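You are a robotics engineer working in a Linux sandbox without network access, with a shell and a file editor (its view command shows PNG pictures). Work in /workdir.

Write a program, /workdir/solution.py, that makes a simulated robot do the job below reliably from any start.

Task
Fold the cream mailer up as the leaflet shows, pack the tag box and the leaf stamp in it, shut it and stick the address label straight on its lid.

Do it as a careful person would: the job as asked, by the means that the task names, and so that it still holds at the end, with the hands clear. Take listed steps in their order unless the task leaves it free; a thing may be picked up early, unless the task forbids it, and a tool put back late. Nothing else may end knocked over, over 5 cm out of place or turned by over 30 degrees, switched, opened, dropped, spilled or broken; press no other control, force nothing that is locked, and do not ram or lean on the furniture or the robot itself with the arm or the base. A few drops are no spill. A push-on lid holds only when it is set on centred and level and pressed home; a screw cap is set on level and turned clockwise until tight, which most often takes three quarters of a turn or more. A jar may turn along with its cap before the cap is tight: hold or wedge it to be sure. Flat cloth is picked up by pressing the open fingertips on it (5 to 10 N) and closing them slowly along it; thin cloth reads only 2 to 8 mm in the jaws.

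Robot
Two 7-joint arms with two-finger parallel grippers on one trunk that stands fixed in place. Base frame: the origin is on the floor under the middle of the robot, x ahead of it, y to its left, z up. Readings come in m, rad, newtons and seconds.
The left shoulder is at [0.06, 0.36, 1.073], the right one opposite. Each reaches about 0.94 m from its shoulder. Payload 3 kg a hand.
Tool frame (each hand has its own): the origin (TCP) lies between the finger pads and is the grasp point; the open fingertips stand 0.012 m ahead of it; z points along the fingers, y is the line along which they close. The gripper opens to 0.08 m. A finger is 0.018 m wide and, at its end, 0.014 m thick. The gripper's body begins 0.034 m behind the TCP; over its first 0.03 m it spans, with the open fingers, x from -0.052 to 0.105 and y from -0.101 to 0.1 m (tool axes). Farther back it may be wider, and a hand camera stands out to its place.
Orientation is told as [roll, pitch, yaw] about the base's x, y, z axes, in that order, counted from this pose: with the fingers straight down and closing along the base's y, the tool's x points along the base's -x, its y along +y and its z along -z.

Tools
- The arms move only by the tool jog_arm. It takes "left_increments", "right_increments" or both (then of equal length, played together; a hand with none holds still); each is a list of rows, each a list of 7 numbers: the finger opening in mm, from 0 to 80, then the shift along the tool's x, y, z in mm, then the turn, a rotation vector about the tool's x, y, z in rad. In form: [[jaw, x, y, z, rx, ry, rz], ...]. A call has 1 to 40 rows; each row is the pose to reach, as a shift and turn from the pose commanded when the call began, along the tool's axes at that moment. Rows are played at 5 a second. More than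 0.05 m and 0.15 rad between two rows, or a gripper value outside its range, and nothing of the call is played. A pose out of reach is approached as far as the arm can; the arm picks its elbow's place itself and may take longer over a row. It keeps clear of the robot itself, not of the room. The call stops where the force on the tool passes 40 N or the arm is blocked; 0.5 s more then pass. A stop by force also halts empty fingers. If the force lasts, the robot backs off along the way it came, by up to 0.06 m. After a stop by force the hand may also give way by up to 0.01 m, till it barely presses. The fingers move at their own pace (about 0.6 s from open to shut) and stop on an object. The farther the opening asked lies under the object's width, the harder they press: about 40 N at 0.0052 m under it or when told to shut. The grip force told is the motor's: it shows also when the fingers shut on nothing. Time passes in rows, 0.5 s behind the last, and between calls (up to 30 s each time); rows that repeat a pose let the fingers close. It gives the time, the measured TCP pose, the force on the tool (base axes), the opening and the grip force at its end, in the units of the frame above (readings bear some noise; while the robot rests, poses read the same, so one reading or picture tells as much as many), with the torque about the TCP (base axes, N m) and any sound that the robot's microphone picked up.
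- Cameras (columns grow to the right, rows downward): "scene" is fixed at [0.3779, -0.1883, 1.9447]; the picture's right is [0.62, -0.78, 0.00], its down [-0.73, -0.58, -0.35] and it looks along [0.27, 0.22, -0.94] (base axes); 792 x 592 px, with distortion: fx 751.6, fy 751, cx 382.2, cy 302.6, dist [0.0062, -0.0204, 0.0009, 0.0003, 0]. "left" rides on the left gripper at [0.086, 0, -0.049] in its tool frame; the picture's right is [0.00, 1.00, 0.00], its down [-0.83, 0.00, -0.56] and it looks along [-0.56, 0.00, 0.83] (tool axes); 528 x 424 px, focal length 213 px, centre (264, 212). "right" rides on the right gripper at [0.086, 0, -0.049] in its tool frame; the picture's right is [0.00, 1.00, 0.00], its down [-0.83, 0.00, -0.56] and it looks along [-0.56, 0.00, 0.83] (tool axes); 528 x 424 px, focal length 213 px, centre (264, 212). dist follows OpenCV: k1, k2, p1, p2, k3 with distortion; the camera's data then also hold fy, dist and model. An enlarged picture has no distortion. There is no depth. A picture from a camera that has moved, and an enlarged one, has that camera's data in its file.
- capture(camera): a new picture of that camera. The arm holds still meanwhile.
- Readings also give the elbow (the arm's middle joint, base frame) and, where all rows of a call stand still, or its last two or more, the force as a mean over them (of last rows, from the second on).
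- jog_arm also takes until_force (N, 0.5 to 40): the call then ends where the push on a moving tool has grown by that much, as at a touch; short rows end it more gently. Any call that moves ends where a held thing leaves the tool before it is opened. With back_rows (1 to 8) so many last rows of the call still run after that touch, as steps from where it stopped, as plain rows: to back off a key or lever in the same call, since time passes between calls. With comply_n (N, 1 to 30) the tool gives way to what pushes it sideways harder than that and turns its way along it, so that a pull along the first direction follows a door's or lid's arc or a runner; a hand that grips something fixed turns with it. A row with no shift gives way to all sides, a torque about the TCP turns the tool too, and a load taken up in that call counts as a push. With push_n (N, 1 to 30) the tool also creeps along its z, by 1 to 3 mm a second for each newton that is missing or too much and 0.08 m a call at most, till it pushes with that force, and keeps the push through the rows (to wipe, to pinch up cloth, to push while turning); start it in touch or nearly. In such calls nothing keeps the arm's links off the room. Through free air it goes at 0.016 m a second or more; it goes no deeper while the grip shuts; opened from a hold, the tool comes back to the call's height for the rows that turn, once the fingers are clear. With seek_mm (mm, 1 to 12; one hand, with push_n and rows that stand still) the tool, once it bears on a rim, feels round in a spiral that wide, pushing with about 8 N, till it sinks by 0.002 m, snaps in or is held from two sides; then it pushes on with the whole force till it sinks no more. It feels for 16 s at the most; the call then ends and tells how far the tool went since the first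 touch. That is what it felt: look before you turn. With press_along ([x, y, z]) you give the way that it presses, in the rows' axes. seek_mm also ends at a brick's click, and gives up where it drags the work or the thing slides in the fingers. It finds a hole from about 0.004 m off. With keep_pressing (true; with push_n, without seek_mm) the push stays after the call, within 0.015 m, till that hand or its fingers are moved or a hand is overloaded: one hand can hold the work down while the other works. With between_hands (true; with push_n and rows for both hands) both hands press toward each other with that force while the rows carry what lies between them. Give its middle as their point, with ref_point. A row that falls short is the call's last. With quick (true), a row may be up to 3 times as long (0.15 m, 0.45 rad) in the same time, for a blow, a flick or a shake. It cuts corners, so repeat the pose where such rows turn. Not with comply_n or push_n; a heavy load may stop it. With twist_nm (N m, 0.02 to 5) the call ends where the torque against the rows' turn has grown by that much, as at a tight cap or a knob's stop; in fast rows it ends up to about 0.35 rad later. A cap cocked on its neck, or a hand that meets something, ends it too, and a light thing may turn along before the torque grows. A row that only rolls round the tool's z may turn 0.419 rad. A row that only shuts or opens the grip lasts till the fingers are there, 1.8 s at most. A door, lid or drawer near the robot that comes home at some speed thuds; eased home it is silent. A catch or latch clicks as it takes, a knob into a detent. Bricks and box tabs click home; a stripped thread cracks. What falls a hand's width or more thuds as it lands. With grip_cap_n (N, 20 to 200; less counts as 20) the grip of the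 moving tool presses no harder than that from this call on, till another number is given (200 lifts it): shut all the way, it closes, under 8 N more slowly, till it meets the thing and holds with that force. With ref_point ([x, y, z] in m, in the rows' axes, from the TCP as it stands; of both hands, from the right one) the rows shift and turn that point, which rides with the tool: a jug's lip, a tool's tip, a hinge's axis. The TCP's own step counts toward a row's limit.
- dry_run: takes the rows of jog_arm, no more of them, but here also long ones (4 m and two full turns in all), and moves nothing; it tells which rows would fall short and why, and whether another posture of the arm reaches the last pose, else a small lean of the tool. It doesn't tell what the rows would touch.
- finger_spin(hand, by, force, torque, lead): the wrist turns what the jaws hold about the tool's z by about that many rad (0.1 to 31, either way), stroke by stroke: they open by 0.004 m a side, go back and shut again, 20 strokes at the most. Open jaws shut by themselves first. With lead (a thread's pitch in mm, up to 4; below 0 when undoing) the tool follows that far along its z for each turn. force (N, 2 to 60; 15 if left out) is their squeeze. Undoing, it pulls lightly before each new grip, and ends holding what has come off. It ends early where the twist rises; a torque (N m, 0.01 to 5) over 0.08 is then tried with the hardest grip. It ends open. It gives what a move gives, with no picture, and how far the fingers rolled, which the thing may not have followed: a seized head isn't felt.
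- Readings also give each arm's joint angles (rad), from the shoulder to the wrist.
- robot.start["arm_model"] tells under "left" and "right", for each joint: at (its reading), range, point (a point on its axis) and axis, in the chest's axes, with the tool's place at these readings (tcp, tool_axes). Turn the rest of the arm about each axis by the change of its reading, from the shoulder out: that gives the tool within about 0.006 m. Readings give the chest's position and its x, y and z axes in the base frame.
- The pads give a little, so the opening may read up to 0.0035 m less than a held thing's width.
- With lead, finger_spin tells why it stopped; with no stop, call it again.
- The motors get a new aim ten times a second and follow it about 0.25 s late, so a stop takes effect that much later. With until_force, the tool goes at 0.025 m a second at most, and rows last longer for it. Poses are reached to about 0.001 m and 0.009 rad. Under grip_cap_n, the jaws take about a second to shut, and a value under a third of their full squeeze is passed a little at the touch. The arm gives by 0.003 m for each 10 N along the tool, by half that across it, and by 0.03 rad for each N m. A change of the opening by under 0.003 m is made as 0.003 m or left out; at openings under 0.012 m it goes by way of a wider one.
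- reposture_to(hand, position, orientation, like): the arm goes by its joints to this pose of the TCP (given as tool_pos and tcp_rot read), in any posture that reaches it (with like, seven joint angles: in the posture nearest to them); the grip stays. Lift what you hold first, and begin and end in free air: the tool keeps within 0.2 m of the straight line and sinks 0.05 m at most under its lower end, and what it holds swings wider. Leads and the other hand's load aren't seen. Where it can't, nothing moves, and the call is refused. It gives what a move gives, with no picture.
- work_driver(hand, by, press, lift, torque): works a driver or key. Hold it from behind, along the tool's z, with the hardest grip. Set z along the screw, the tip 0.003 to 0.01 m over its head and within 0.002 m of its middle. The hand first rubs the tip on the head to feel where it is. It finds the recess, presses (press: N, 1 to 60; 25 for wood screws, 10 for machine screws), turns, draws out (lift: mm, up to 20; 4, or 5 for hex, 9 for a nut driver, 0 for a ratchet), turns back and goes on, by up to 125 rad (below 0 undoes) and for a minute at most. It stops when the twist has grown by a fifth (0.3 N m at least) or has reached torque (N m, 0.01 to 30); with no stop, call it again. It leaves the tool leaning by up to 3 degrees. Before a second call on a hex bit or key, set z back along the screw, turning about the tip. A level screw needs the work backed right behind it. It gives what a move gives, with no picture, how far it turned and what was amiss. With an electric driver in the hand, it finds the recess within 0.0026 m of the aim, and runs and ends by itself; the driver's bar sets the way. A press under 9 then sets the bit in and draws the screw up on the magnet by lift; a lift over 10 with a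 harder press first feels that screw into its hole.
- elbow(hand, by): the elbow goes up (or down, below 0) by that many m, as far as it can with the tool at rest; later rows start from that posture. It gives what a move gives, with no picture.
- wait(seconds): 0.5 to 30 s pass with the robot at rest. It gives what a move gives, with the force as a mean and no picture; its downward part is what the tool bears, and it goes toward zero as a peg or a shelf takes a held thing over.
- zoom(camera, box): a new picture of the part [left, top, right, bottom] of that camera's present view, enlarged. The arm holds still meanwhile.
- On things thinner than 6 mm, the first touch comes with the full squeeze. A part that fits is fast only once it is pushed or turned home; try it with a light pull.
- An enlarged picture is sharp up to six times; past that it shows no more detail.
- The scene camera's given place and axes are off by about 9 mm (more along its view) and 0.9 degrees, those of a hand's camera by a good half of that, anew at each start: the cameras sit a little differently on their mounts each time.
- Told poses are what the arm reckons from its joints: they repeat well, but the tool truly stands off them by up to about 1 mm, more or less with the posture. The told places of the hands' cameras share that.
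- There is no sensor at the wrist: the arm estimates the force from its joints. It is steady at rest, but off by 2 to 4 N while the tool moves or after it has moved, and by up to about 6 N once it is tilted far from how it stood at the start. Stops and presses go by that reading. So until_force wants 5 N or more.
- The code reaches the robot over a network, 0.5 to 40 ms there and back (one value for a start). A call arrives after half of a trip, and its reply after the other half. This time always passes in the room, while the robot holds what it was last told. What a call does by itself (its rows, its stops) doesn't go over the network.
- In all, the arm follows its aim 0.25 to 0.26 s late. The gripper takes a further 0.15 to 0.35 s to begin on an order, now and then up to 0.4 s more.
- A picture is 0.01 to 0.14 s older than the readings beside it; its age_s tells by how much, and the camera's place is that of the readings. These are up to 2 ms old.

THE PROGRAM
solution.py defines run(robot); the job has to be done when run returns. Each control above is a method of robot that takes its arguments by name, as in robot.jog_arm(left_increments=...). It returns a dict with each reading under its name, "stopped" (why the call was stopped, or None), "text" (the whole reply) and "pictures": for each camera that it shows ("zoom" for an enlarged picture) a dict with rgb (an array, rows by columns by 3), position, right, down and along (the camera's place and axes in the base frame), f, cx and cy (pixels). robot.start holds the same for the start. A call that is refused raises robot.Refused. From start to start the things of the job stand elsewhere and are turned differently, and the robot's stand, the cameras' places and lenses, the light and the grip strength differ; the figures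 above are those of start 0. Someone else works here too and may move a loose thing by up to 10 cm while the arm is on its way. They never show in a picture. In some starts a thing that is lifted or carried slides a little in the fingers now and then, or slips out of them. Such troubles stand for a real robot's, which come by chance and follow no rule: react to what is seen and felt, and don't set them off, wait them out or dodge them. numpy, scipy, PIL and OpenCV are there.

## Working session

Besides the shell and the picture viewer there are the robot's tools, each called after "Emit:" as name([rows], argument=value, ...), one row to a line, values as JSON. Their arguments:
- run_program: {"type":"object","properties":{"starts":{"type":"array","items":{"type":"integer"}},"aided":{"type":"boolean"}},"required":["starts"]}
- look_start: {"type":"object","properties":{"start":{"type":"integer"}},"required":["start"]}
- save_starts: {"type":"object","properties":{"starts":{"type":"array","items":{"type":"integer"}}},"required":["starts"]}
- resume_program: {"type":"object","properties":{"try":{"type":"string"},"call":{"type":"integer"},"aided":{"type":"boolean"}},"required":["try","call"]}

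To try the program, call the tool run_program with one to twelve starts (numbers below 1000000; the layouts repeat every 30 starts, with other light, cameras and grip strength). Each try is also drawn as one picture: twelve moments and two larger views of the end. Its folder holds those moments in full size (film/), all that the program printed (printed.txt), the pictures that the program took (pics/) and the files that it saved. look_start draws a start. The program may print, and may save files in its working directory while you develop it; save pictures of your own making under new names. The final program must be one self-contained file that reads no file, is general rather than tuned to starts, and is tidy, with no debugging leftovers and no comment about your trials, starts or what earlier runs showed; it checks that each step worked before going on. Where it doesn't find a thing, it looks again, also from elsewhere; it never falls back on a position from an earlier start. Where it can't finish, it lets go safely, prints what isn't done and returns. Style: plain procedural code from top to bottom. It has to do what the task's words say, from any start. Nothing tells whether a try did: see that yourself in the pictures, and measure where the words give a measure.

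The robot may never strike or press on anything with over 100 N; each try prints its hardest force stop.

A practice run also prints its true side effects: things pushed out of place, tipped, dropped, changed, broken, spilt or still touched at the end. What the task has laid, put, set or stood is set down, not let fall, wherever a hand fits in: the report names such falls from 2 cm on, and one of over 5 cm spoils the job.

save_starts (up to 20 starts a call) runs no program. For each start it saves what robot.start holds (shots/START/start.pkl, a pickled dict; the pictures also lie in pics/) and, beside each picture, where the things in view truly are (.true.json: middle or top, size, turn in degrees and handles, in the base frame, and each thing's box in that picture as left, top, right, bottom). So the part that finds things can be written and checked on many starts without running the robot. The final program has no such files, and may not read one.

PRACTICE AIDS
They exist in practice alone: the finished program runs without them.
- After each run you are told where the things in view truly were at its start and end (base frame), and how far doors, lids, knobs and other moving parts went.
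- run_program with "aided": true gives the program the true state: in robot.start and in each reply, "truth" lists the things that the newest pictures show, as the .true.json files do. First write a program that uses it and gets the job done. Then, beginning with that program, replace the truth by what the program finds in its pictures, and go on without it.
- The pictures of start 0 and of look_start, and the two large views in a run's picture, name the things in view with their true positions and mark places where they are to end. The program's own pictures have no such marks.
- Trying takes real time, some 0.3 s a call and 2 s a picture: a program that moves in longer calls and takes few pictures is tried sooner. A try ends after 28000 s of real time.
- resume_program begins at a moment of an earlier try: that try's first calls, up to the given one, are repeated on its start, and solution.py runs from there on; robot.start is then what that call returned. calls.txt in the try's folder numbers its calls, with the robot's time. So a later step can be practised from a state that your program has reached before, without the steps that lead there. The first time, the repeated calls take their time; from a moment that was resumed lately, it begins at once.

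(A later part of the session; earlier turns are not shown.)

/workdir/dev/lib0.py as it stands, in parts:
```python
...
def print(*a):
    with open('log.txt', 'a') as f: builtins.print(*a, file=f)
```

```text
truly, parts that move: cream mailer lid turns from 90 (shut) to 0 (open) degrees: -0 at the start, -2.8 to 91.5 on the way, 91.5 at the end; cream mailer back wall turns from 90 (shut) to 0 (open) degrees: -0 at the start, -0 to 91.3 on the way, 90.8 at the end; cream mailer left lid wing turns from 90 (shut) to 0 (open) degrees: 0 at the start, 0 to 157.5 on the way, 92.2 at the end; cream mailer tuck flap turns from 90 (shut) to 0 (open) degrees: -0 at the start, -0 to 125.8 on the way, 88 at the end; cream mailer right lid wing turns from 90 (shut) to 0 (open) degrees: 0 at the start, -0.9 to 157.2 on the way, 90.7 at the end; cream mailer left back ear turns from 90 (shut) to 0 (open) degrees: 0 at the start, 0 to 153.8 on the way, 89.5 at the end; cream mailer right back ear turns from 90 (shut) to 0 (open) degrees: 0 at the start, 0 to 150.6 on the way, 89.5 at the end; cream mailer left outer wall turns from 90 (shut) to 0 (open) degrees: -0 at the start, -0.1 to 90.5 on the way, 89.5 at the end

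start 488: the program ran to its end; ended at 940 s after 485 calls; force stops 1, the hardest at 40 N; side effects: none; picture: runs/078_start488/film.png
truly, at the start (base frame, m): cream mailer middle [0.572, 0.272, 0.741], turned -104.0 degrees; tag box middle [0.562, -0.073, 0.757], turned -2.0 degrees; cream mailer inside top [0.576, 0.271, 0.743], turned -104.0 degrees; leaf stamp middle [0.559, -0.173, 0.758], turned -88.0 degrees; address label middle [0.691, -0.126, 0.824], turned -92.0 degrees; label feeder middle [0.741, -0.128, 0.786], turned -92.0 degrees; brown project board middle [0.655, -0.125, 0.744], turned -92.0 degrees; cream mailer front wall middle [0.487, 0.293, 0.741], turned to 0.0 degrees (shut 90.0, open 0.0); cream mailer left front ear middle [0.516, 0.406, 0.741], turned to -0.0 degrees (shut 90.0, open 0.0); cream mailer right front ear middle [0.46, 0.18, 0.741], turned to -0.0 degrees (shut 90.0, open 0.0); cream mailer left outer wall middle [0.602, 0.391, 0.741], turned to -0.0 degrees (shut 90.0, open 0.0); cream mailer right outer wall middle [0.543, 0.153, 0.741], turned to -0.0 degrees (shut 90.0, open 0.0); cream mailer left wall top middle [0.61, 0.423, 0.741], turned to 0.0 degrees (shut 90.0, open 0.0); cream mailer back wall middle [0.658, 0.251, 0.741], turned to -0.0 degrees (shut 90.0, open 0.0); cream mailer right wall top middle [0.535, 0.121, 0.741], turned to 0.0 degrees (shut 90.0, open 0.0); cream mailer left inner wall middle [0.618, 0.455, 0.741], turned to 0.0 degrees (shut 90.0, open 0.0)
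truly, at the end (base frame, m): address label middle [0.528, 0.2, 0.8], turned -91.0 degrees; cream mailer right wall top middle [0.524, 0.129, 0.801], turned to 86.2 degrees (shut 90.0, open 0.0); cream mailer left wall top middle [0.529, 0.309, 0.801], turned to 87.7 degrees (shut 90.0, open 0.0); cream mailer right outer wall middle [0.523, 0.126, 0.771], turned to 89.5 degrees (shut 90.0, open 0.0); cream mailer left outer wall middle [0.529, 0.313, 0.771], turned to 89.5 degrees (shut 90.0, open 0.0); cream mailer right inner wall middle [0.524, 0.133, 0.772], turned to 93.1 degrees (shut 90.0, open 0.0); cream mailer right lid wing middle [0.524, 0.138, 0.776], turned to 90.6 degrees (shut 90.0, open 0.0); cream mailer left inner wall middle [0.529, 0.306, 0.772], turned to 91.6 degrees (shut 90.0, open 0.0); cream mailer left lid wing middle [0.529, 0.3, 0.776], turned to 93.1 degrees (shut 90.0, open 0.0); brown project board middle [0.655, -0.125, 0.744], turned -92.0 degrees; felt pad middle [0.627, 0.663, 0.764], turned -90.0 degrees; cream mailer lid middle [0.527, 0.219, 0.798], turned to 91.5 degrees (shut 90.0, open 0.0); cream mailer front wall middle [0.467, 0.221, 0.771], turned to 89.4 degrees (shut 90.0, open 0.0); cream mailer tuck flap middle [0.47, 0.221, 0.77], turned to 88.0 degrees (shut 90.0, open 0.0); label feeder middle [0.741, -0.128, 0.786], turned -92.0 degrees; cream mailer back wall middle [0.585, 0.217, 0.771], turned to 90.8 degrees (shut 90.0, open 0.0)
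truly, parts that move: cream mailer front wall turns from 90 (shut) to 0 (open) degrees: 0 at the start, -2 to 147.4 on the way, 89.4 at the end; cream mailer left front ear turns from 90 (shut) to 0 (open) degrees: -0 at the start, -30.3 to 150.9 on the way, 89.5 at the end; cream mailer right front ear turns from 90 (shut) to 0 (open) degrees: -0 at the start, -30.3 to 155 on the way, 89.5 at the end; cream mailer left outer wall turns from 90 (shut) to 0 (open) degrees: -0 at the start, -0.1 to 90.5 on the way, 89.5 at the end; cream mailer right outer wall turns from 90 (shut) to 0 (open) degrees: -0 at the start, -0.1 to 90.5 on the way, 89.5 at the end; cream mailer left wall top turns from 90 (shut) to 0 (open) degrees: 0 at the start, -2 to 91.1 on the way, 87.7 at the end; cream mailer back wall turns from 90 (shut) to 0 (open) degrees: -0 at the start, -0 to 91.3 on the way, 90.8 at the end; cream mailer right wall top turns from 90 (shut) to 0 (open) degrees: 0 at the start, -2.7 to 89.4 on the way, 86.2 at the end

start 490: the program ran to its end; ended at 888 s after 467 calls; force stops 2, the hardest at 40 N; side effects: none; picture: runs/078_start490/film.png
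truly, at the start (base frame, m): cream mailer middle [0.611, 0.179, 0.741], turned -96.0 degrees; tag box middle [0.568, -0.179, 0.757], turned 0.0 degrees; cream mailer inside top [0.615, 0.178, 0.743], turned -96.0 degrees; leaf stamp middle [0.569, -0.279, 0.758], turned -86.0 degrees; address label middle [0.7, -0.228, 0.824], turned -90.0 degrees; cream mailer left outer wall middle [0.624, 0.301, 0.741], turned to -0.0 degrees (shut 90.0, open 0.0); cream mailer left wall top middle [0.628, 0.334, 0.741], turned to 0.0 degrees (shut 90.0, open 0.0); cream mailer left inner wall middle [0.631, 0.366, 0.741], turned to 0.0 degrees (shut 90.0, open 0.0); cream mailer left back ear middle [0.71, 0.285, 0.741], turned to 0.0 degrees (shut 90.0, open 0.0); cream mailer left front ear middle [0.537, 0.303, 0.741], turned to -0.0 degrees (shut 90.0, open 0.0); brown project board middle [0.664, -0.228, 0.744], turned -90.0 degrees; cream mailer back wall middle [0.7, 0.169, 0.741], turned to -0.0 degrees (shut 90.0, open 0.0); cream mailer front wall middle [0.524, 0.188, 0.741], turned to 0.0 degrees (shut 90.0, open 0.0); label feeder middle [0.75, -0.228, 0.786], turned -90.0 degrees; cream mailer left lid wing middle [0.798, 0.263, 0.741], turned to 0.0 degrees (shut 90.0, open 0.0); cream mailer lid middle [0.786, 0.16, 0.741], turned to -0.0 degrees (shut 90.0, open 0.0)
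truly, at the end (base frame, m): address label middle [0.523, 0.119, 0.8], turned -91.0 degrees; cream mailer right wall top middle [0.523, 0.048, 0.801], turned to 86.0 degrees (shut 90.0, open 0.0); cream mailer left wall top middle [0.525, 0.229, 0.801], turned to 87.0 degrees (shut 90.0, open 0.0); cream mailer right outer wall middle [0.523, 0.045, 0.771], turned to 89.5 degrees (shut 90.0, open 0.0); cream mailer left outer wall middle [0.525, 0.232, 0.771], turned to 89.5 degrees (shut 90.0, open 0.0); cream mailer right inner wall middle [0.523, 0.052, 0.772], turned to 93.2 degrees (shut 90.0, open 0.0); cream mailer right lid wing middle [0.523, 0.057, 0.776], turned to 90.6 degrees (shut 90.0, open 0.0); cream mailer left inner wall middle [0.525, 0.225, 0.772], turned to 92.3 degrees (shut 90.0, open 0.0); cream mailer left lid wing middle [0.525, 0.22, 0.776], turned to 91.3 degrees (shut 90.0, open 0.0); felt pad middle [0.627, 0.563, 0.764], turned -90.0 degrees; brown project board middle [0.664, -0.228, 0.744], turned -90.0 degrees; cream mailer lid middle [0.524, 0.139, 0.798], turned to 91.5 degrees (shut 90.0, open 0.0); cream mailer front wall middle [0.464, 0.139, 0.771], turned to 89.4 degrees (shut 90.0, open 0.0); cream mailer back wall middle [0.582, 0.138, 0.771], turned to 90.8 degrees (shut 90.0, open 0.0); red leaf blotter middle [0.725, 0.563, 0.764], turned -90.0 degrees; label feeder middle [0.75, -0.228, 0.786], turned -90.0 degrees
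truly, parts that move: cream mailer left outer wall turns from 90 (shut) to 0 (open) degrees: -0 at the start, -0.1 to 90.5 on the way, 89.5 at the end; cream mailer left wall top turns from 90 (shut) to 0 (open) degrees: 0 at the start, -2.1 to 90.4 on the way, 87 at the end; cream mailer left inner wall turns from 90 (shut) to 0 (open) degrees: 0 at the start, 0 to 129.9 on the way, 92.3 at the end; cream mailer left back ear turns from 90 (shut) to 0 (open) degrees: 0 at the start, 0 to 154 on the way, 89.5 at the end; cream mailer left front ear turns from 90 (shut) to 0 (open) degrees: -0 at the start, -27.9 to 154.1 on the way, 89.5 at the end; cream mailer back wall turns from 90 (shut) to 0 (open) degrees: -0 at the start, -0 to 91.3 on the way, 90.8 at the end; cream mailer front wall turns from 90 (shut) to 0 (open) degrees: 0 at the start, -0.5 to 146.7 on the way, 89.4 at the end; cream mailer left lid wing turns from 90 (shut) to 0 (open) degrees: 0 at the start, 0 to 157.3 on the way, 91.3 at the end

start 494: the program ran to its end; ended at 930 s after 493 calls; force stops 1, the hardest at 40 N; side effects: none; picture: runs/078_start494/film.png
truly, at the start (base frame, m): cream mailer middle [0.563, 0.238, 0.741], turned -90.0 degrees; tag box middle [0.503, -0.128, 0.757], turned 2.0 degrees; cream mailer inside top [0.567, 0.238, 0.743], turned -90.0 degrees; leaf stamp middle [0.506, -0.228, 0.758], turned -84.0 degrees; address label middle [0.636, -0.173, 0.824], turned -88.0 degrees; label feeder middle [0.686, -0.172, 0.786], turned -88.0 degrees; brown project board middle [0.6, -0.175, 0.744], turned -88.0 degrees; cream mailer front wall middle [0.474, 0.239, 0.741], turned to 0.0 degrees (shut 90.0, open 0.0); cream mailer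 right front ear middle [0.475, 0.123, 0.741], turned to -0.0 degrees (shut 90.0, open 0.0); cream mailer right outer wall middle [0.562, 0.115, 0.741], turned to -0.0 degrees (shut 90.0, open 0.0); cream mailer back wall middle [0.651, 0.237, 0.741], turned to -0.0 degrees (shut 90.0, open 0.0); cream mailer left front ear middle [0.476, 0.355, 0.741], turned to -0.0 degrees (shut 90.0, open 0.0); cream mailer left outer wall middle [0.564, 0.361, 0.741], turned to -0.0 degrees (shut 90.0, open 0.0); cream mailer right inner wall middle [0.561, 0.05, 0.741], turned to 0.0 degrees (shut 90.0, open 0.0); cream mailer right wall top middle [0.561, 0.082, 0.741], turned to 0.0 degrees (shut 90.0, open 0.0); cream mailer right back ear middle [0.649, 0.121, 0.741], turned to 0.0 degrees (shut 90.0, open 0.0)
truly, at the end (base frame, m): address label middle [0.524, 0.152, 0.8], turned -88.0 degrees; cream mailer right wall top middle [0.523, 0.081, 0.801], turned to 86.1 degrees (shut 90.0, open 0.0); cream mailer left wall top middle [0.522, 0.262, 0.801], turned to 87.4 degrees (shut 90.0, open 0.0); brown project board middle [0.6, -0.174, 0.744], turned -88.0 degrees; cream mailer right outer wall middle [0.524, 0.078, 0.771], turned to 89.5 degrees (shut 90.0, open 0.0); cream mailer left outer wall middle [0.522, 0.265, 0.771], turned to 89.5 degrees (shut 90.0, open 0.0); cream mailer right inner wall middle [0.523, 0.085, 0.772], turned to 93.2 degrees (shut 90.0, open 0.0); cream mailer left inner wall middle [0.523, 0.258, 0.772], turned to 91.9 degrees (shut 90.0, open 0.0); cream mailer left lid wing middle [0.523, 0.252, 0.776], turned to 93.3 degrees (shut 90.0, open 0.0); felt pad middle [0.577, 0.613, 0.764], turned -90.0 degrees; label feeder middle [0.686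, -0.172, 0.786], turned -88.0 degrees; cream mailer lid middle [0.524, 0.172, 0.798], turned to 91.5 degrees (shut 90.0, open 0.0); cream mailer front wall middle [0.464, 0.171, 0.771], turned to 89.4 degrees (shut 90.0, open 0.0); red leaf blotter middle [0.675, 0.613, 0.764], turned -90.0 degrees; cream mailer back wall middle [0.582, 0.172, 0.771], turned to 90.8 degrees (shut 90.0, open 0.0); green leaf blotter middle [0.773, 0.613, 0.764], turned -90.0 degrees
truly, parts that move: cream mailer front wall turns from 90 (shut) to 0 (open) degrees: 0 at the start, 0 to 146.6 on the way, 89.4 at the end; cream mailer right front ear turns from 90 (shut) to 0 (open) degrees: -0 at the start, -27.9 to 152.1 on the way, 89.5 at the end; cream mailer right outer wall turns from 90 (shut) to 0 (open) degrees: -0 at the start, -0.1 to 90.6 on the way, 89.5 at the end; cream mailer back wall turns from 90 (shut) to 0 (open) degrees: -0 at the start, -0 to 91.3 on the way, 90.8 at the end; cream mailer left front ear turns from 90 (shut) to 0 (open) degrees: -0 at the start, -27.9 to 152.3 on the way, 89.5 at the end; cream mailer left outer wall turns from 90 (shut) to 0 (open) degrees: -0 at the start, -0.1 to 90.5 on the way, 89.5 at the end; cream mailer right inner wall turns from 90 (shut) to 0 (open) degrees: 0 at the start, 0 to 131.9 on the way, 93.2 at the end; cream mailer right wall top turns from 90 (shut) to 0 (open) degrees: 0 at the start, -2.2 to 89.3 on the way, 86.1 at the end

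start 498: the program ran to its end; ended at 980 s after 514 calls; force stops 1, the hardest at 40 N; side effects: none; picture: runs/078_start498/film.png
truly, at the start (base frame, m): cream mailer middle [0.547, 0.3, 0.741], turned -82.0 degrees; tag box middle [0.533, -0.093, 0.757], turned 0.0 degrees; cream mailer inside top [0.551, 0.301, 0.743], turned -82.0 degrees; leaf stamp middle [0.532, -0.193, 0.758], turned -86.0 degrees; address label middle [0.664, -0.144, 0.824], turned -90.0 degrees; cream mailer back wall middle [0.635, 0.312, 0.741], turned to -0.0 degrees (shut 90.0, open 0.0); cream mailer lid middle [0.721, 0.324, 0.741], turned to -0.0 degrees (shut 90.0, open 0.0); cream mailer left back ear middle [0.618, 0.427, 0.741], turned to 0.0 degrees (shut 90.0, open 0.0); cream mailer right back ear middle [0.649, 0.197, 0.741], turned to 0.0 degrees (shut 90.0, open 0.0); cream mailer left outer wall middle [0.53, 0.422, 0.741], turned to -0.0 degrees (shut 90.0, open 0.0); cream mailer right outer wall middle [0.563, 0.178, 0.741], turned to -0.0 degrees (shut 90.0, open 0.0); cream mailer front wall middle [0.459, 0.288, 0.741], turned to 0.0 degrees (shut 90.0, open 0.0); cream mailer left lid wing middle [0.708, 0.427, 0.741], turned to 0.0 degrees (shut 90.0, open 0.0); cream mailer right lid wing middle [0.736, 0.221, 0.741], turned to 0.0 degrees (shut 90.0, open 0.0); cream mailer left wall top middle [0.526, 0.455, 0.741], turned to 0.0 degrees (shut 90.0, open 0.0); label feeder middle [0.714, -0.144, 0.786], turned -90.0 degrees
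truly, at the end (base frame, m): address label middle [0.523, 0.178, 0.8], turned -89.0 degrees; cream mailer right wall top middle [0.524, 0.107, 0.801], turned to 85.8 degrees (shut 90.0, open 0.0); cream mailer left wall top middle [0.523, 0.288, 0.801], turned to 87.6 degrees (shut 90.0, open 0.0); cream mailer right outer wall middle [0.524, 0.104, 0.771], turned to 89.5 degrees (shut 90.0, open 0.0); cream mailer left outer wall middle [0.523, 0.291, 0.771], turned to 89.5 degrees (shut 90.0, open 0.0); cream mailer right inner wall middle [0.524, 0.111, 0.772], turned to 93.4 degrees (shut 90.0, open 0.0); cream mailer left inner wall middle [0.523, 0.284, 0.772], turned to 91.7 degrees (shut 90.0, open 0.0); cream mailer left lid wing middle [0.524, 0.278, 0.776], turned to 92.7 degrees (shut 90.0, open 0.0); brown project board middle [0.628, -0.143, 0.744], turned -90.0 degrees; felt pad middle [0.577, 0.663, 0.764], turned -90.0 degrees; label feeder middle [0.714, -0.144, 0.786], turned -90.0 degrees; cream mailer lid middle [0.524, 0.197, 0.798], turned to 91.5 degrees (shut 90.0, open 0.0); cream mailer front wall middle [0.464, 0.197, 0.771], turned to 89.4 degrees (shut 90.0, open 0.0); cream mailer tuck flap middle [0.468, 0.197, 0.77], turned to 88.0 degrees (shut 90.0, open 0.0); red leaf blotter middle [0.675, 0.663, 0.764], turned -90.0 degrees; cream mailer back wall middle [0.582, 0.198, 0.771], turned to 90.8 degrees (shut 90.0, open 0.0)
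truly, parts that move: cream mailer back wall turns from 90 (shut) to 0 (open) degrees: -0 at the start, -0 to 91.3 on the way, 90.8 at the end; cream mailer lid turns from 90 (shut) to 0 (open) degrees: -0 at the start, -3.2 to 91.5 on the way, 91.5 at the end; cream mailer left back ear turns from 90 (shut) to 0 (open) degrees: 0 at the start, 0 to 153.2 on the way, 89.5 at the end; cream mailer right back ear turns from 90 (shut) to 0 (open) degrees: 0 at the start, 0 to 153.4 on the way, 89.5 at the end; cream mailer left outer wall turns from 90 (shut) to 0 (open) degrees: -0 at the start, -0.1 to 90.5 on the way, 89.5 at the end; cream mailer right outer wall turns from 90 (shut) to 0 (open) degrees: -0 at the start, -0.1 to 90.5 on the way, 89.5 at the end; cream mailer front wall turns from 90 (shut) to 0 (open) degrees: 0 at the start, 0 to 147.4 on the way, 89.4 at the end; cream mailer left lid wing turns from 90 (shut) to 0 (open) degrees: 0 at the start, 0 to 157.6 on the way, 92.7 at the end

start 500: the program ran to its end; ended at 960 s after 506 calls; force stops 2, the hardest at 40 N; side effects: none; picture: runs/078_start500/film.png
truly, at the start (base frame, m): cream mailer middle [0.526, 0.169, 0.741], turned -95.0 degrees; tag box middle [0.502, -0.172, 0.757], turned 0.0 degrees; cream mailer inside top [0.53, 0.169, 0.743], turned -95.0 degrees; leaf stamp middle [0.502, -0.272, 0.758], turned -86.0 degrees; address label middle [0.633, -0.222, 0.824], turned -90.0 degrees; label feeder middle [0.683, -0.222, 0.786], turned -90.0 degrees; brown project board middle [0.597, -0.222, 0.744], turned -90.0 degrees; cream mailer left outer wall middle [0.538, 0.291, 0.741], turned to -0.0 degrees (shut 90.0, open 0.0); cream mailer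 left front ear middle [0.45, 0.293, 0.741], turned to -0.0 degrees (shut 90.0, open 0.0); cream mailer front wall middle [0.438, 0.177, 0.741], turned to 0.0 degrees (shut 90.0, open 0.0); cream mailer left wall top middle [0.541, 0.324, 0.741], turned to 0.0 degrees (shut 90.0, open 0.0); cream mailer left back ear middle [0.624, 0.276, 0.741], turned to 0.0 degrees (shut 90.0, open 0.0); cream mailer left inner wall middle [0.544, 0.356, 0.741], turned to 0.0 degrees (shut 90.0, open 0.0); cream mailer back wall middle [0.614, 0.16, 0.741], turned to -0.0 degrees (shut 90.0, open 0.0); cream mailer right outer wall middle [0.514, 0.046, 0.741], turned to -0.0 degrees (shut 90.0, open 0.0); cream mailer right front ear middle [0.428, 0.062, 0.741], turned to -0.0 degrees (shut 90.0, open 0.0)
truly, at the end (base frame, m): address label middle [0.528, 0.12, 0.8], turned -91.0 degrees; cream mailer right wall top middle [0.526, 0.048, 0.801], turned to 86.4 degrees (shut 90.0, open 0.0); cream mailer left wall top middle [0.529, 0.228, 0.801], turned to 86.6 degrees (shut 90.0, open 0.0); cream mailer right outer wall middle [0.526, 0.044, 0.771], turned to 89.5 degrees (shut 90.0, open 0.0); cream mailer left outer wall middle [0.529, 0.231, 0.771], turned to 89.5 degrees (shut 90.0, open 0.0); felt pad middle [0.577, 0.563, 0.764], turned -90.0 degrees; brown project board middle [0.597, -0.222, 0.744], turned -90.0 degrees; cream mailer right inner wall middle [0.526, 0.051, 0.772], turned to 92.9 degrees (shut 90.0, open 0.0); cream mailer right lid wing middle [0.527, 0.056, 0.776], turned to 91.3 degrees (shut 90.0, open 0.0); cream mailer left inner wall middle [0.529, 0.224, 0.772], turned to 92.7 degrees (shut 90.0, open 0.0); cream mailer left lid wing middle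 [0.529, 0.219, 0.776], turned to 91.0 degrees (shut 90.0, open 0.0); label feeder middle [0.683, -0.222, 0.786], turned -90.0 degrees; red leaf blotter middle [0.675, 0.563, 0.764], turned -90.0 degrees; cream mailer lid middle [0.528, 0.138, 0.798], turned to 91.5 degrees (shut 90.0, open 0.0); cream mailer front wall middle [0.468, 0.138, 0.771], turned to 89.4 degrees (shut 90.0, open 0.0); cream mailer tuck flap middle [0.471, 0.138, 0.77], turned to 88.0 degrees (shut 90.0, open 0.0)
truly, parts that move: cream mailer left outer wall turns from 90 (shut) to 0 (open) degrees: -0 at the start, -0.1 to 90.5 on the way, 89.5 at the end; cream mailer left front ear turns from 90 (shut) to 0 (open) degrees: -0 at the start, -27.9 to 151.7 on the way, 89.5 at the end; cream mailer front wall turns from 90 (shut) to 0 (open) degrees: 0 at the start, 0 to 146.7 on the way, 89.4 at the end; cream mailer left wall top turns from 90 (shut) to 0 (open) degrees: 0 at the start, -2.5 to 90.4 on the way, 86.6 at the end; cream mailer left back ear turns from 90 (shut) to 0 (open) degrees: 0 at the start, 0 to 153 on the way, 89.5 at the end; cream mailer left inner wall turns from 90 (shut) to 0 (open) degrees: 0 at the start, 0 to 129 on the way, 92.7 at the end; cream mailer back wall turns from 90 (shut) to 0 (open) degrees: -0 at the start, -0 to 91.3 on the way, 90.8 at the end; cream mailer right outer wall turns from 90 (shut) to 0 (open) degrees: -0 at the start, -0.1 to 90.5 on the way, 89.5 at the end

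start 502: the program ran to its end; ended at 967 s after 504 calls; force stops 2, the hardest at 40 N; side effects: none; picture: runs/078_start502/film.png
truly, at the start (base frame, m): cream mailer middle [0.516, 0.194, 0.741], turned -103.0 degrees; tag box middle [0.51, -0.172, 0.757], turned -4.0 degrees; cream mailer inside top [0.52, 0.193, 0.743], turned -103.0 degrees; leaf stamp middle [0.504, -0.271, 0.758], turned -90.0 degrees; address label middle [0.638, -0.23, 0.824], turned -94.0 degrees; brown project board middle [0.602, -0.228, 0.744], turned -94.0 degrees; label feeder middle [0.687, -0.233, 0.786], turned -94.0 degrees; cream mailer back wall middle [0.602, 0.173, 0.741], turned to -0.0 degrees (shut 90.0, open 0.0); cream mailer lid middle [0.687, 0.154, 0.741], turned to -0.0 degrees (shut 90.0, open 0.0); cream mailer left back ear middle [0.627, 0.287, 0.741], turned to 0.0 degrees (shut 90.0, open 0.0); cream mailer left lid wing middle [0.711, 0.255, 0.741], turned to 0.0 degrees (shut 90.0, open 0.0); cream mailer left outer wall middle [0.544, 0.313, 0.741], turned to -0.0 degrees (shut 90.0, open 0.0); cream mailer tuck flap middle [0.768, 0.135, 0.741], turned to -0.0 degrees (shut 90.0, open 0.0); cream mailer right lid wing middle [0.664, 0.052, 0.741], turned to 0.0 degrees (shut 90.0, open 0.0); cream mailer right back ear middle [0.575, 0.061, 0.741], turned to 0.0 degrees (shut 90.0, open 0.0); cream mailer left wall top middle [0.551, 0.345, 0.741], turned to 0.0 degrees (shut 90.0, open 0.0)
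truly, at the end (base frame, m): address label middle [0.532, 0.116, 0.8], turned -88.0 degrees; cream mailer right wall top middle [0.533, 0.045, 0.801], turned to 86.2 degrees (shut 90.0, open 0.0); cream mailer left wall top middle [0.528, 0.225, 0.801], turned to 86.4 degrees (shut 90.0, open 0.0); brown project board middle [0.602, -0.228, 0.744], turned -94.0 degrees; cream mailer right outer wall middle [0.533, 0.042, 0.771], turned to 89.5 degrees (shut 90.0, open 0.0); cream mailer left outer wall middle [0.528, 0.229, 0.771], turned to 89.5 degrees (shut 90.0, open 0.0); cream mailer right inner wall middle [0.533, 0.049, 0.772], turned to 93.1 degrees (shut 90.0, open 0.0); cream mailer right lid wing middle [0.533, 0.054, 0.776], turned to 91.6 degrees (shut 90.0, open 0.0); cream mailer left inner wall middle [0.528, 0.222, 0.772], turned to 92.9 degrees (shut 90.0, open 0.0); cream mailer left lid wing middle [0.529, 0.216, 0.776], turned to 92.7 degrees (shut 90.0, open 0.0); felt pad middle [0.577, 0.563, 0.764], turned -90.0 degrees; label feeder middle [0.687, -0.233, 0.786], turned -94.0 degrees; cream mailer lid middle [0.531, 0.135, 0.798], turned to 91.5 degrees (shut 90.0, open 0.0); red leaf blotter middle [0.675, 0.563, 0.764], turned -90.0 degrees; cream mailer front wall middle [0.471, 0.134, 0.771], turned to 89.4 degrees (shut 90.0, open 0.0); cream mailer tuck flap middle [0.474, 0.134, 0.77], turned to 88.0 degrees (shut 90.0, open 0.0)
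truly, parts that move: cream mailer back wall turns from 90 (shut) to 0 (open) degrees: -0 at the start, -0 to 91.3 on the way, 90.8 at the end; cream mailer lid turns from 90 (shut) to 0 (open) degrees: -0 at the start, -3 to 91.5 on the way, 91.5 at the end; cream mailer left back ear turns from 90 (shut) to 0 (open) degrees: 0 at the start, 0 to 152.7 on the way, 89.5 at the end; cream mailer left lid wing turns from 90 (shut) to 0 (open) degrees: 0 at the start, 0 to 158.4 on the way, 92.7 at the end; cream mailer left outer wall turns from 90 (shut) to 0 (open) degrees: -0 at the start, -0.1 to 90.5 on the way, 89.5 at the end; cream mailer tuck flap turns from 90 (shut) to 0 (open) degrees: -0 at the start, -0 to 117.4 on the way, 88 at the end; cream mailer right lid wing turns from 90 (shut) to 0 (open) degrees: 0 at the start, -1.3 to 159.2 on the way, 91.6 at the end; cream mailer right back ear turns from 90 (shut) to 0 (open) degrees: 0 at the start, 0 to 153.4 on the way, 89.5 at the end

start 505: the program ran to its end; ended at 1017 s after 540 calls; force stops 3, the hardest at 40 N; side effects: none; picture: runs/078_start505/film.png
truly, at the start (base frame, m): cream mailer middle [0.505, 0.295, 0.741], turned -106.0 degrees; tag box middle [0.49, -0.092, 0.757], turned 2.0 degrees; cream mailer inside top [0.509, 0.294, 0.743], turned -106.0 degrees; leaf stamp middle [0.493, -0.192, 0.758], turned -84.0 degrees; address label middle [0.623, -0.138, 0.824], turned -88.0 degrees; label feeder middle [0.673, -0.136, 0.786], turned -88.0 degrees; brown project board middle [0.587, -0.139, 0.744], turned -88.0 degrees; cream mailer front wall middle [0.42, 0.319, 0.741], turned to 0.0 degrees (shut 90.0, open 0.0); cream mailer back wall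 middle [0.59, 0.271, 0.741], turned to -0.0 degrees (shut 90.0, open 0.0); cream mailer right outer wall middle [0.472, 0.177, 0.741], turned to -0.0 degrees (shut 90.0, open 0.0); cream mailer right front ear middle [0.39, 0.207, 0.741], turned to -0.0 degrees (shut 90.0, open 0.0); cream mailer left outer wall middle [0.538, 0.414, 0.741], turned to -0.0 degrees (shut 90.0, open 0.0); cream mailer right wall top middle [0.463, 0.145, 0.741], turned to 0.0 degrees (shut 90.0, open 0.0); cream mailer right back ear middle [0.557, 0.16, 0.741], turned to 0.0 degrees (shut 90.0, open 0.0); cream mailer left front ear middle [0.452, 0.431, 0.741], turned to -0.0 degrees (shut 90.0, open 0.0); cream mailer left back ear middle [0.62, 0.383, 0.741], turned to 0.0 degrees (shut 90.0, open 0.0)
truly, at the end (base frame, m): address label middle [0.519, 0.186, 0.8], turned -91.0 degrees; cream mailer right wall top middle [0.518, 0.115, 0.801], turned to 86.2 degrees (shut 90.0, open 0.0); cream mailer left wall top middle [0.522, 0.296, 0.801], turned to 87.0 degrees (shut 90.0, open 0.0); brown project board middle [0.587, -0.139, 0.744], turned -88.0 degrees; cream mailer right outer wall middle [0.518, 0.112, 0.771], turned to 89.5 degrees (shut 90.0, open 0.0); cream mailer left outer wall middle [0.522, 0.299, 0.771], turned to 89.5 degrees (shut 90.0, open 0.0); cream mailer right inner wall middle [0.518, 0.119, 0.772], turned to 93.0 degrees (shut 90.0, open 0.0); cream mailer right lid wing middle [0.519, 0.124, 0.776], turned to 91.2 degrees (shut 90.0, open 0.0); cream mailer left inner wall middle [0.521, 0.292, 0.772], turned to 92.3 degrees (shut 90.0, open 0.0); cream mailer left lid wing middle [0.522, 0.287, 0.776], turned to 92.4 degrees (shut 90.0, open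 0.0); label feeder middle [0.673, -0.136, 0.786], turned -88.0 degrees; felt pad middle [0.577, 0.663, 0.764], turned -90.0 degrees; cream mailer lid middle [0.521, 0.206, 0.798], turned to 91.5 degrees (shut 90.0, open 0.0); cream mailer front wall middle [0.461, 0.207, 0.771], turned to 89.4 degrees (shut 90.0, open 0.0); cream mailer tuck flap middle [0.464, 0.207, 0.77], turned to 88.0 degrees (shut 90.0, open 0.0); red leaf blotter middle [0.675, 0.663, 0.764], turned -90.0 degrees
truly, parts that move: cream mailer front wall turns from 90 (shut) to 0 (open) degrees: 0 at the start, 0 to 145.6 on the way, 89.4 at the end; cream mailer back wall turns from 90 (shut) to 0 (open) degrees: -0 at the start, -0 to 91.3 on the way, 90.8 at the end; cream mailer right outer wall turns from 90 (shut) to 0 (open) degrees: -0 at the start, -0.1 to 90.6 on the way, 89.5 at the end; cream mailer right front ear turns from 90 (shut) to 0 (open) degrees: -0 at the start, -26.1 to 150.8 on the way, 89.5 at the end; cream mailer left outer wall turns from 90 (shut) to 0 (open) degrees: -0 at the start, -0.1 to 90.5 on the way, 89.5 at the end; cream mailer right wall top turns from 90 (shut) to 0 (open) degrees: 0 at the start, -2.5 to 89.7 on the way, 86.2 at the end; cream mailer right back ear turns from 90 (shut) to 0 (open) degrees: 0 at the start, 0 to 152.9 on the way, 89.5 at the end; cream mailer left front ear turns from 90 (shut) to 0 (open) degrees: -0 at the start, -26.1 to 151.1 on the way, 89.5 at the end

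start 506: the program ran to its end; ended at 1090 s after 573 calls; force stops 1, the hardest at 40 N; side effects: none; picture: runs/078_start506/film.png
truly, at the start (base frame, m): cream mailer middle [0.454, 0.276, 0.741], turned -77.0 degrees; tag box middle [0.515, -0.066, 0.757], turned 0.0 degrees; cream mailer inside top [0.458, 0.276, 0.743], turned -77.0 degrees; leaf stamp middle [0.514, -0.166, 0.758], turned -86.0 degrees; address label middle [0.645, -0.117, 0.824], turned -90.0 degrees; label feeder middle [0.695, -0.118, 0.786], turned -90.0 degrees; brown project board middle [0.609, -0.117, 0.744], turned -90.0 degrees; cream mailer back wall middle [0.541, 0.295, 0.741], turned to -0.0 degrees (shut 90.0, open 0.0); cream mailer lid middle [0.626, 0.314, 0.741], turned to -0.0 degrees (shut 90.0, open 0.0); cream mailer right back ear middle [0.565, 0.181, 0.741], turned to 0.0 degrees (shut 90.0, open 0.0); cream mailer right lid wing middle [0.649, 0.213, 0.741], turned to 0.0 degrees (shut 90.0, open 0.0); cream mailer right outer wall middle [0.481, 0.155, 0.741], turned to -0.0 degrees (shut 90.0, open 0.0); cream mailer left back ear middle [0.514, 0.408, 0.741], turned to 0.0 degrees (shut 90.0, open 0.0); cream mailer left lid wing middle [0.604, 0.415, 0.741], turned to 0.0 degrees (shut 90.0, open 0.0); cream mailer right wall top middle [0.488, 0.123, 0.741], turned to 0.0 degrees (shut 90.0, open 0.0); cream mailer tuck flap middle [0.707, 0.332, 0.741], turned to -0.0 degrees (shut 90.0, open 0.0)
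truly, at the end (base frame, m): address label middle [0.529, 0.211, 0.8], turned -88.0 degrees; cream mailer right wall top middle [0.526, 0.141, 0.801], turned to 86.2 degrees (shut 90.0, open 0.0); cream mailer left wall top middle [0.525, 0.321, 0.801], turned to 88.0 degrees (shut 90.0, open 0.0); felt pad middle [0.527, 0.663, 0.764], turned -90.0 degrees; cream mailer right outer wall middle [0.526, 0.137, 0.771], turned to 89.5 degrees (shut 90.0, open 0.0); cream mailer left outer wall middle [0.525, 0.325, 0.771], turned to 89.5 degrees (shut 90.0, open 0.0); brown project board middle [0.609, -0.117, 0.744], turned -90.0 degrees; cream mailer right inner wall middle [0.526, 0.145, 0.772], turned to 93.1 degrees (shut 90.0, open 0.0); cream mailer left inner wall middle [0.525, 0.317, 0.772], turned to 91.3 degrees (shut 90.0, open 0.0); cream mailer left lid wing middle [0.526, 0.312, 0.776], turned to 93.2 degrees (shut 90.0, open 0.0); label feeder middle [0.695, -0.118, 0.786], turned -90.0 degrees; red leaf blotter middle [0.625, 0.663, 0.764], turned -90.0 degrees; cream mailer lid middle [0.526, 0.231, 0.798], turned to 91.5 degrees (shut 90.0, open 0.0); cream mailer front wall middle [0.466, 0.231, 0.771], turned to 89.4 degrees (shut 90.0, open 0.0); cream mailer tuck flap middle [0.469, 0.231, 0.77], turned to 88.0 degrees (shut 90.0, open 0.0); cream mailer back wall middle [0.584, 0.231, 0.771], turned to 90.8 degrees (shut 90.0, open 0.0)
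truly, parts that move: cream mailer back wall turns from 90 (shut) to 0 (open) degrees: -0 at the start, -0 to 91.3 on the way, 90.8 at the end; cream mailer lid turns from 90 (shut) to 0 (open) degrees: -0 at the start, -2.5 to 91.5 on the way, 91.5 at the end; cream mailer right back ear turns from 90 (shut) to 0 (open) degrees: 0 at the start, -0.1 to 153.7 on the way, 89.5 at the end; cream mailer right lid wing turns from 90 (shut) to 0 (open) degrees: 0 at the start, -1 to 156.2 on the way, 91.1 at the end; cream mailer right outer wall turns from 90 (shut) to 0 (open) degrees: -0 at the start, -0.1 to 90.5 on the way, 89.5 at the end; cream mailer left back ear turns from 90 (shut) to 0 (open) degrees: 0 at the start, 0 to 153.1 on the way, 89.5 at the end; cream mailer left lid wing turns from 90 (shut) to 0 (open) degrees: 0 at the start, 0 to 158.4 on the way, 93.2 at the end; cream mailer right wall top turns from 90 (shut) to 0 (open) degrees: 0 at the start, -2.4 to 89.9 on the way, 86.2 at the end
Starting a step afresh: there is no room for the fingers beside the blank.

start 508: the program ran to its end; ended at 1014 s after 542 calls; force stops 1, the hardest at 40 N; side effects: none; picture: runs/078_start508/film.png
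truly, at the start (base frame, m): cream mailer middle [0.58, 0.137, 0.741], turned -100.0 degrees; tag box middle [0.538, -0.241, 0.757], turned 5.0 degrees; cream mailer inside top [0.583, 0.136, 0.743], turned -100.0 degrees; leaf stamp middle [0.547, -0.34, 0.758], turned -81.0 degrees; address label middle [0.673, -0.279, 0.824], turned -85.0 degrees; cream mailer front wall middle [0.493, 0.153, 0.741], turned to 0.0 degrees (shut 90.0, open 0.0); cream mailer left front ear middle [0.515, 0.267, 0.741], turned to -0.0 degrees (shut 90.0, open 0.0); cream mailer left outer wall middle [0.602, 0.258, 0.741], turned to -0.0 degrees (shut 90.0, open 0.0); cream mailer left wall top middle [0.608, 0.29, 0.741], turned to 0.0 degrees (shut 90.0, open 0.0); cream mailer back wall middle [0.667, 0.121, 0.741], turned to -0.0 degrees (shut 90.0, open 0.0); cream mailer left inner wall middle [0.614, 0.322, 0.741], turned to 0.0 degrees (shut 90.0, open 0.0); cream mailer left back ear middle [0.686, 0.235, 0.741], turned to 0.0 degrees (shut 90.0, open 0.0); label feeder middle [0.723, -0.275, 0.786], turned -85.0 degrees; brown project board middle [0.637, -0.282, 0.744], turned -85.0 degrees; cream mailer right front ear middle [0.473, 0.039, 0.741], turned to -0.0 degrees (shut 90.0, open 0.0); cream mailer right outer wall middle [0.557, 0.016, 0.741], turned to -0.0 degrees (shut 90.0, open 0.0)
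truly, at the end (base frame, m): address label middle [0.519, 0.115, 0.8], turned -91.0 degrees; cream mailer right wall top middle [0.52, 0.044, 0.801], turned to 85.6 degrees (shut 90.0, open 0.0); cream mailer left wall top middle [0.523, 0.225, 0.801], turned to 87.1 degrees (shut 90.0, open 0.0); cream mailer right outer wall middle [0.52, 0.041, 0.771], turned to 89.5 degrees (shut 90.0, open 0.0); cream mailer left outer wall middle [0.523, 0.228, 0.771], turned to 89.5 degrees (shut 90.0, open 0.0); cream mailer right lid wing middle [0.521, 0.053, 0.776], turned to 91.1 degrees (shut 90.0, open 0.0); cream mailer right inner wall middle [0.52, 0.048, 0.772], turned to 93.6 degrees (shut 90.0, open 0.0); cream mailer left lid wing middle [0.523, 0.216, 0.776], turned to 92.3 degrees (shut 90.0, open 0.0); cream mailer left inner wall middle [0.523, 0.221, 0.772], turned to 92.2 degrees (shut 90.0, open 0.0); felt pad middle [0.627, 0.513, 0.764], turned -90.0 degrees; cream mailer lid middle [0.522, 0.135, 0.798], turned to 91.5 degrees (shut 90.0, open 0.0); brown project board middle [0.637, -0.282, 0.744], turned -85.0 degrees; cream mailer front wall middle [0.462, 0.135, 0.771], turned to 89.4 degrees (shut 90.0, open 0.0); cream mailer tuck flap middle [0.465, 0.135, 0.77], turned to 88.1 degrees (shut 90.0, open 0.0); red leaf blotter middle [0.725, 0.513, 0.764], turned -90.0 degrees; label feeder middle [0.723, -0.275, 0.786], turned -85.0 degrees
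truly, parts that move: cream mailer front wall turns from 90 (shut) to 0 (open) degrees: 0 at the start, -0.9 to 147 on the way, 89.4 at the end; cream mailer left front ear turns from 90 (shut) to 0 (open) degrees: -0 at the start, -28.3 to 149.4 on the way, 89.5 at the end; cream mailer left outer wall turns from 90 (shut) to 0 (open) degrees: -0 at the start, -0.1 to 90.5 on the way, 89.5 at the end; cream mailer left wall top turns from 90 (shut) to 0 (open) degrees: 0 at the start, -2.3 to 90.7 on the way, 87.1 at the end; cream mailer back wall turns from 90 (shut) to 0 (open) degrees: -0 at the start, -0 to 91.3 on the way, 90.8 at the end; cream mailer left inner wall turns from 90 (shut) to 0 (open) degrees: 0 at the start, 0 to 128.8 on the way, 92.2 at the end; cream mailer left back ear turns from 90 (shut) to 0 (open) degrees: 0 at the start, -0.1 to 155.2 on the way, 89.5 at the end; cream mailer right front ear turns from 90 (shut) to 0 (open) degrees: -0 at the start, -28.3 to 150.4 on the way, 89.5 at the end
Starting a step afresh: the label is not seen straight on a shut lid.
Starting a step afresh: the label is not seen straight on a shut lid.
Stopped: the label is not seen straight on a shut lid. Not done: check the box
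```

```bash
cd /workdir; md5sum solution.py v/solution_078.py; for d in runs/078_*; do echo "$d: $(cat $d/printed.txt | tr '\n' '|')"; done; ls runs/078_start508 runs/078_start508/pics | tail -32; tail -25 runs/078_start508/calls.txt | cut -c1-160
```

```text
73fe083ecd683df74950fbc3efa019e9  solution.py
73fe083ecd683df74950fbc3efa019e9  v/solution_078.py
runs/078_start481: 
runs/078_start483: 
runs/078_start485: 
runs/078_start488: 
runs/078_start490: 
runs/078_start494: 
runs/078_start498: 
runs/078_start500: 
runs/078_start502: 
runs/078_start505: 
runs/078_start506: Starting a step afresh: there is no room for the fingers beside the blank.|
runs/078_start508: Starting a step afresh: the label is not seen straight on a shut lid.|Starting a step afresh: the label is not seen straight on a shut lid.|Stopped: the label is not seen straight on a shut lid. Not done: check the box|
494_right.json
494_right.png
500_left.json
500_left.png
501_left.json
501_left.png
502_left.json
502_left.png
513_left.json
513_left.png
516_right.json
516_right.png
519_right.json
519_right.png
527_left.json
527_left.png
530_left.json
530_left.png
568_left.json
568_left.png
575_left.json
575_left.png
577_left.json
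577_left.png
580_left.json
580_left.png
587_left.json
587_left.png
589_left.json
589_left.png
592_left.json
592_left.png
518 973.8 s jog_arm
519 977.1 s jog_arm
520 977.1 s capture
521 981.6 s jog_arm
522 981.6 s capture
523 984.3 s jog_arm
524 986.2 s jog_arm
525 986.2 s capture
526 989.1 s jog_arm
527 990.4 s jog_arm
528 991.7 s jog_arm
529 992.8 s jog_arm
530 994.1 s jog_arm
531 997.4 s jog_arm
532 997.4 s capture
533 1001.8 s jog_arm
534 1001.8 s capture
535 1004.5 s jog_arm
536 1006.4 s jog_arm
537 1006.4 s capture
538 1009.5 s jog_arm
539 1010.8 s jog_arm
540 1012.1 s jog_arm
541 1013.2 s jog_arm
542 1014.5 s jog_arm
```

View /workdir/runs/078_start508/film.png

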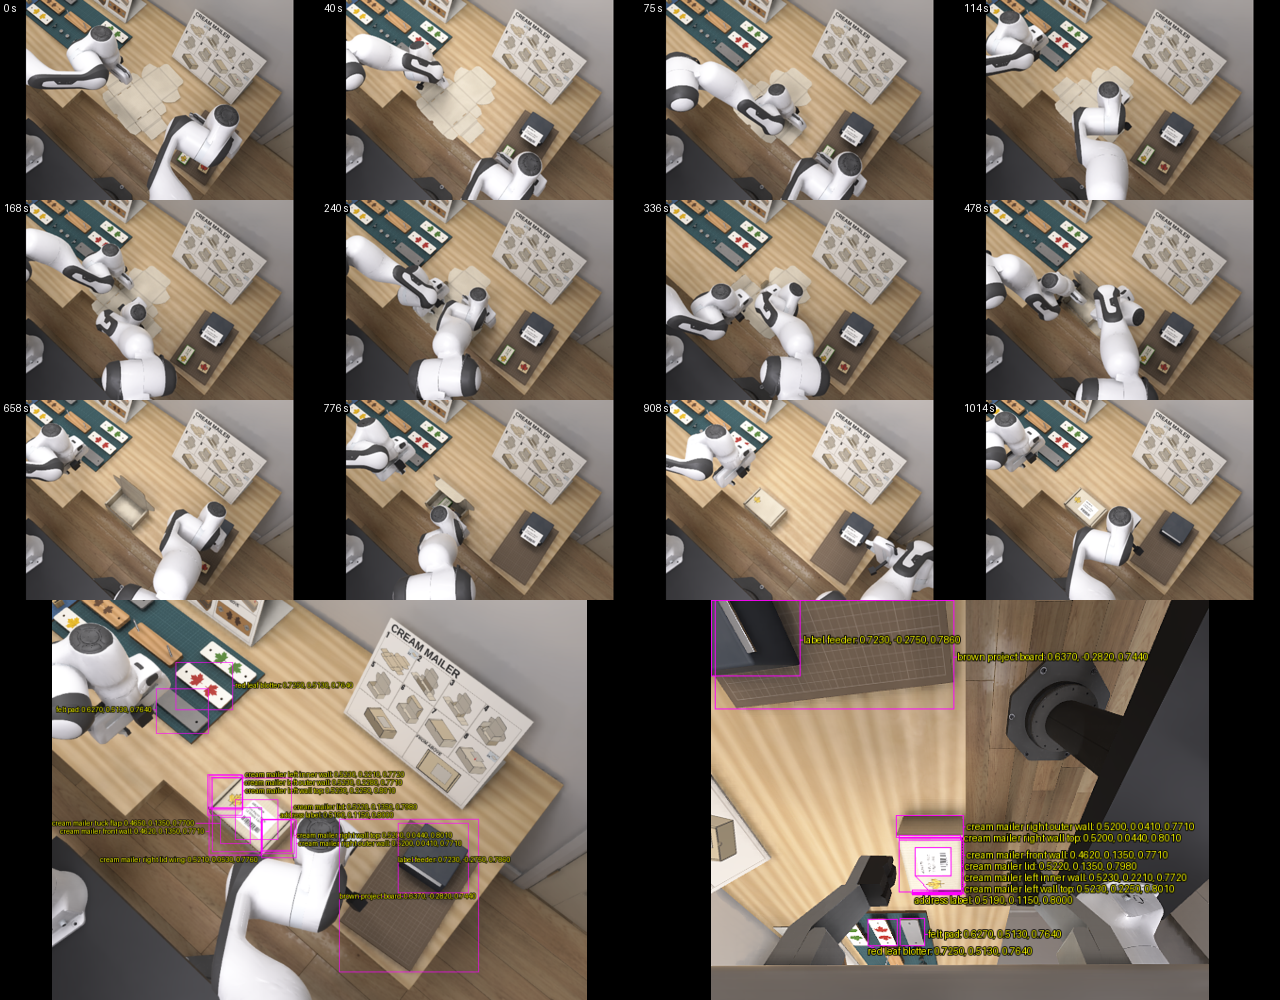

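```bash
cd /workdir; python3 - <<'E'
from PIL import Image
import glob,numpy as np
ims=[]
for r in ('508','505','481'):
    f=sorted(glob.glob(f'runs/078_start{r}/pics/*_left.png'))[-1]; im=Image.open(f).convert('RGB'); a=np.array(im)
    print(f,'share of pixels >=250 in all channels',(a.min(2)>=250).mean().round(3))
    ims.append(im.crop((164,60,364,240)).resize((600,540),Image.LANCZOS))
m=Image.new('RGB',(1800,540))
for k,i in enumerate(ims): m.paste(i,(600*k,0))
m.save('v/label_check.png')
E
cat dev/looks.py; cat runs/078_start508/pics/592_left.json
```

```text
runs/078_start508/pics/592_left.png share of pixels >=250 in all channels 0.034
runs/078_start505/pics/593_left.png share of pixels >=250 in all channels 0.005
runs/078_start481/pics/570_left.png share of pixels >=250 in all channels 0.001
import pickle, numpy as np, cv2
def looks(run):
    out=[]
    with open(f'/workdir/runs/{run}/looks.pkl','rb') as f:
        while True:
            try: out.append(pickle.load(f))
            except EOFError: return out
def sheet(imgs, cols, width, path='/workdir/v/a.png', tags=None):
    ims=[cv2.resize(i,(width,int(i.shape[0]*width/i.shape[1])),interpolation=cv2.INTER_AREA if i.shape[1]>width else cv2.INTER_CUBIC).copy() for i in imgs]
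    h=max(i.shape[0] for i in ims); S=np.zeros((h*((len(ims)+cols-1)//cols),width*cols,3),np.uint8)
    for k,i in enumerate(ims):
        if i.ndim==2: i=np.dstack([i]*3)
        if tags: cv2.putText(i,str(tags[k]),(3,14),0,.45,(0,0,0),3); cv2.putText(i,str(tags[k]),(3,14),0,.45,(255,255,0),1)
        S[k//cols*h:k//cols*h+i.shape[0],k%cols*width:(k%cols+1)*width]=i
    cv2.imwrite(path,S[...,::-1])
{"position": [0.5146, 0.3415, 1.0339], "right": [0.9998, -0.0178, 0.001], "down": [-0.0135, -0.7179, 0.6961], "along": [-0.0116, -0.696, -0.718], "f": 212.7, "cx": 264.0, "cy": 212.0, "age_s": 0.101}
```

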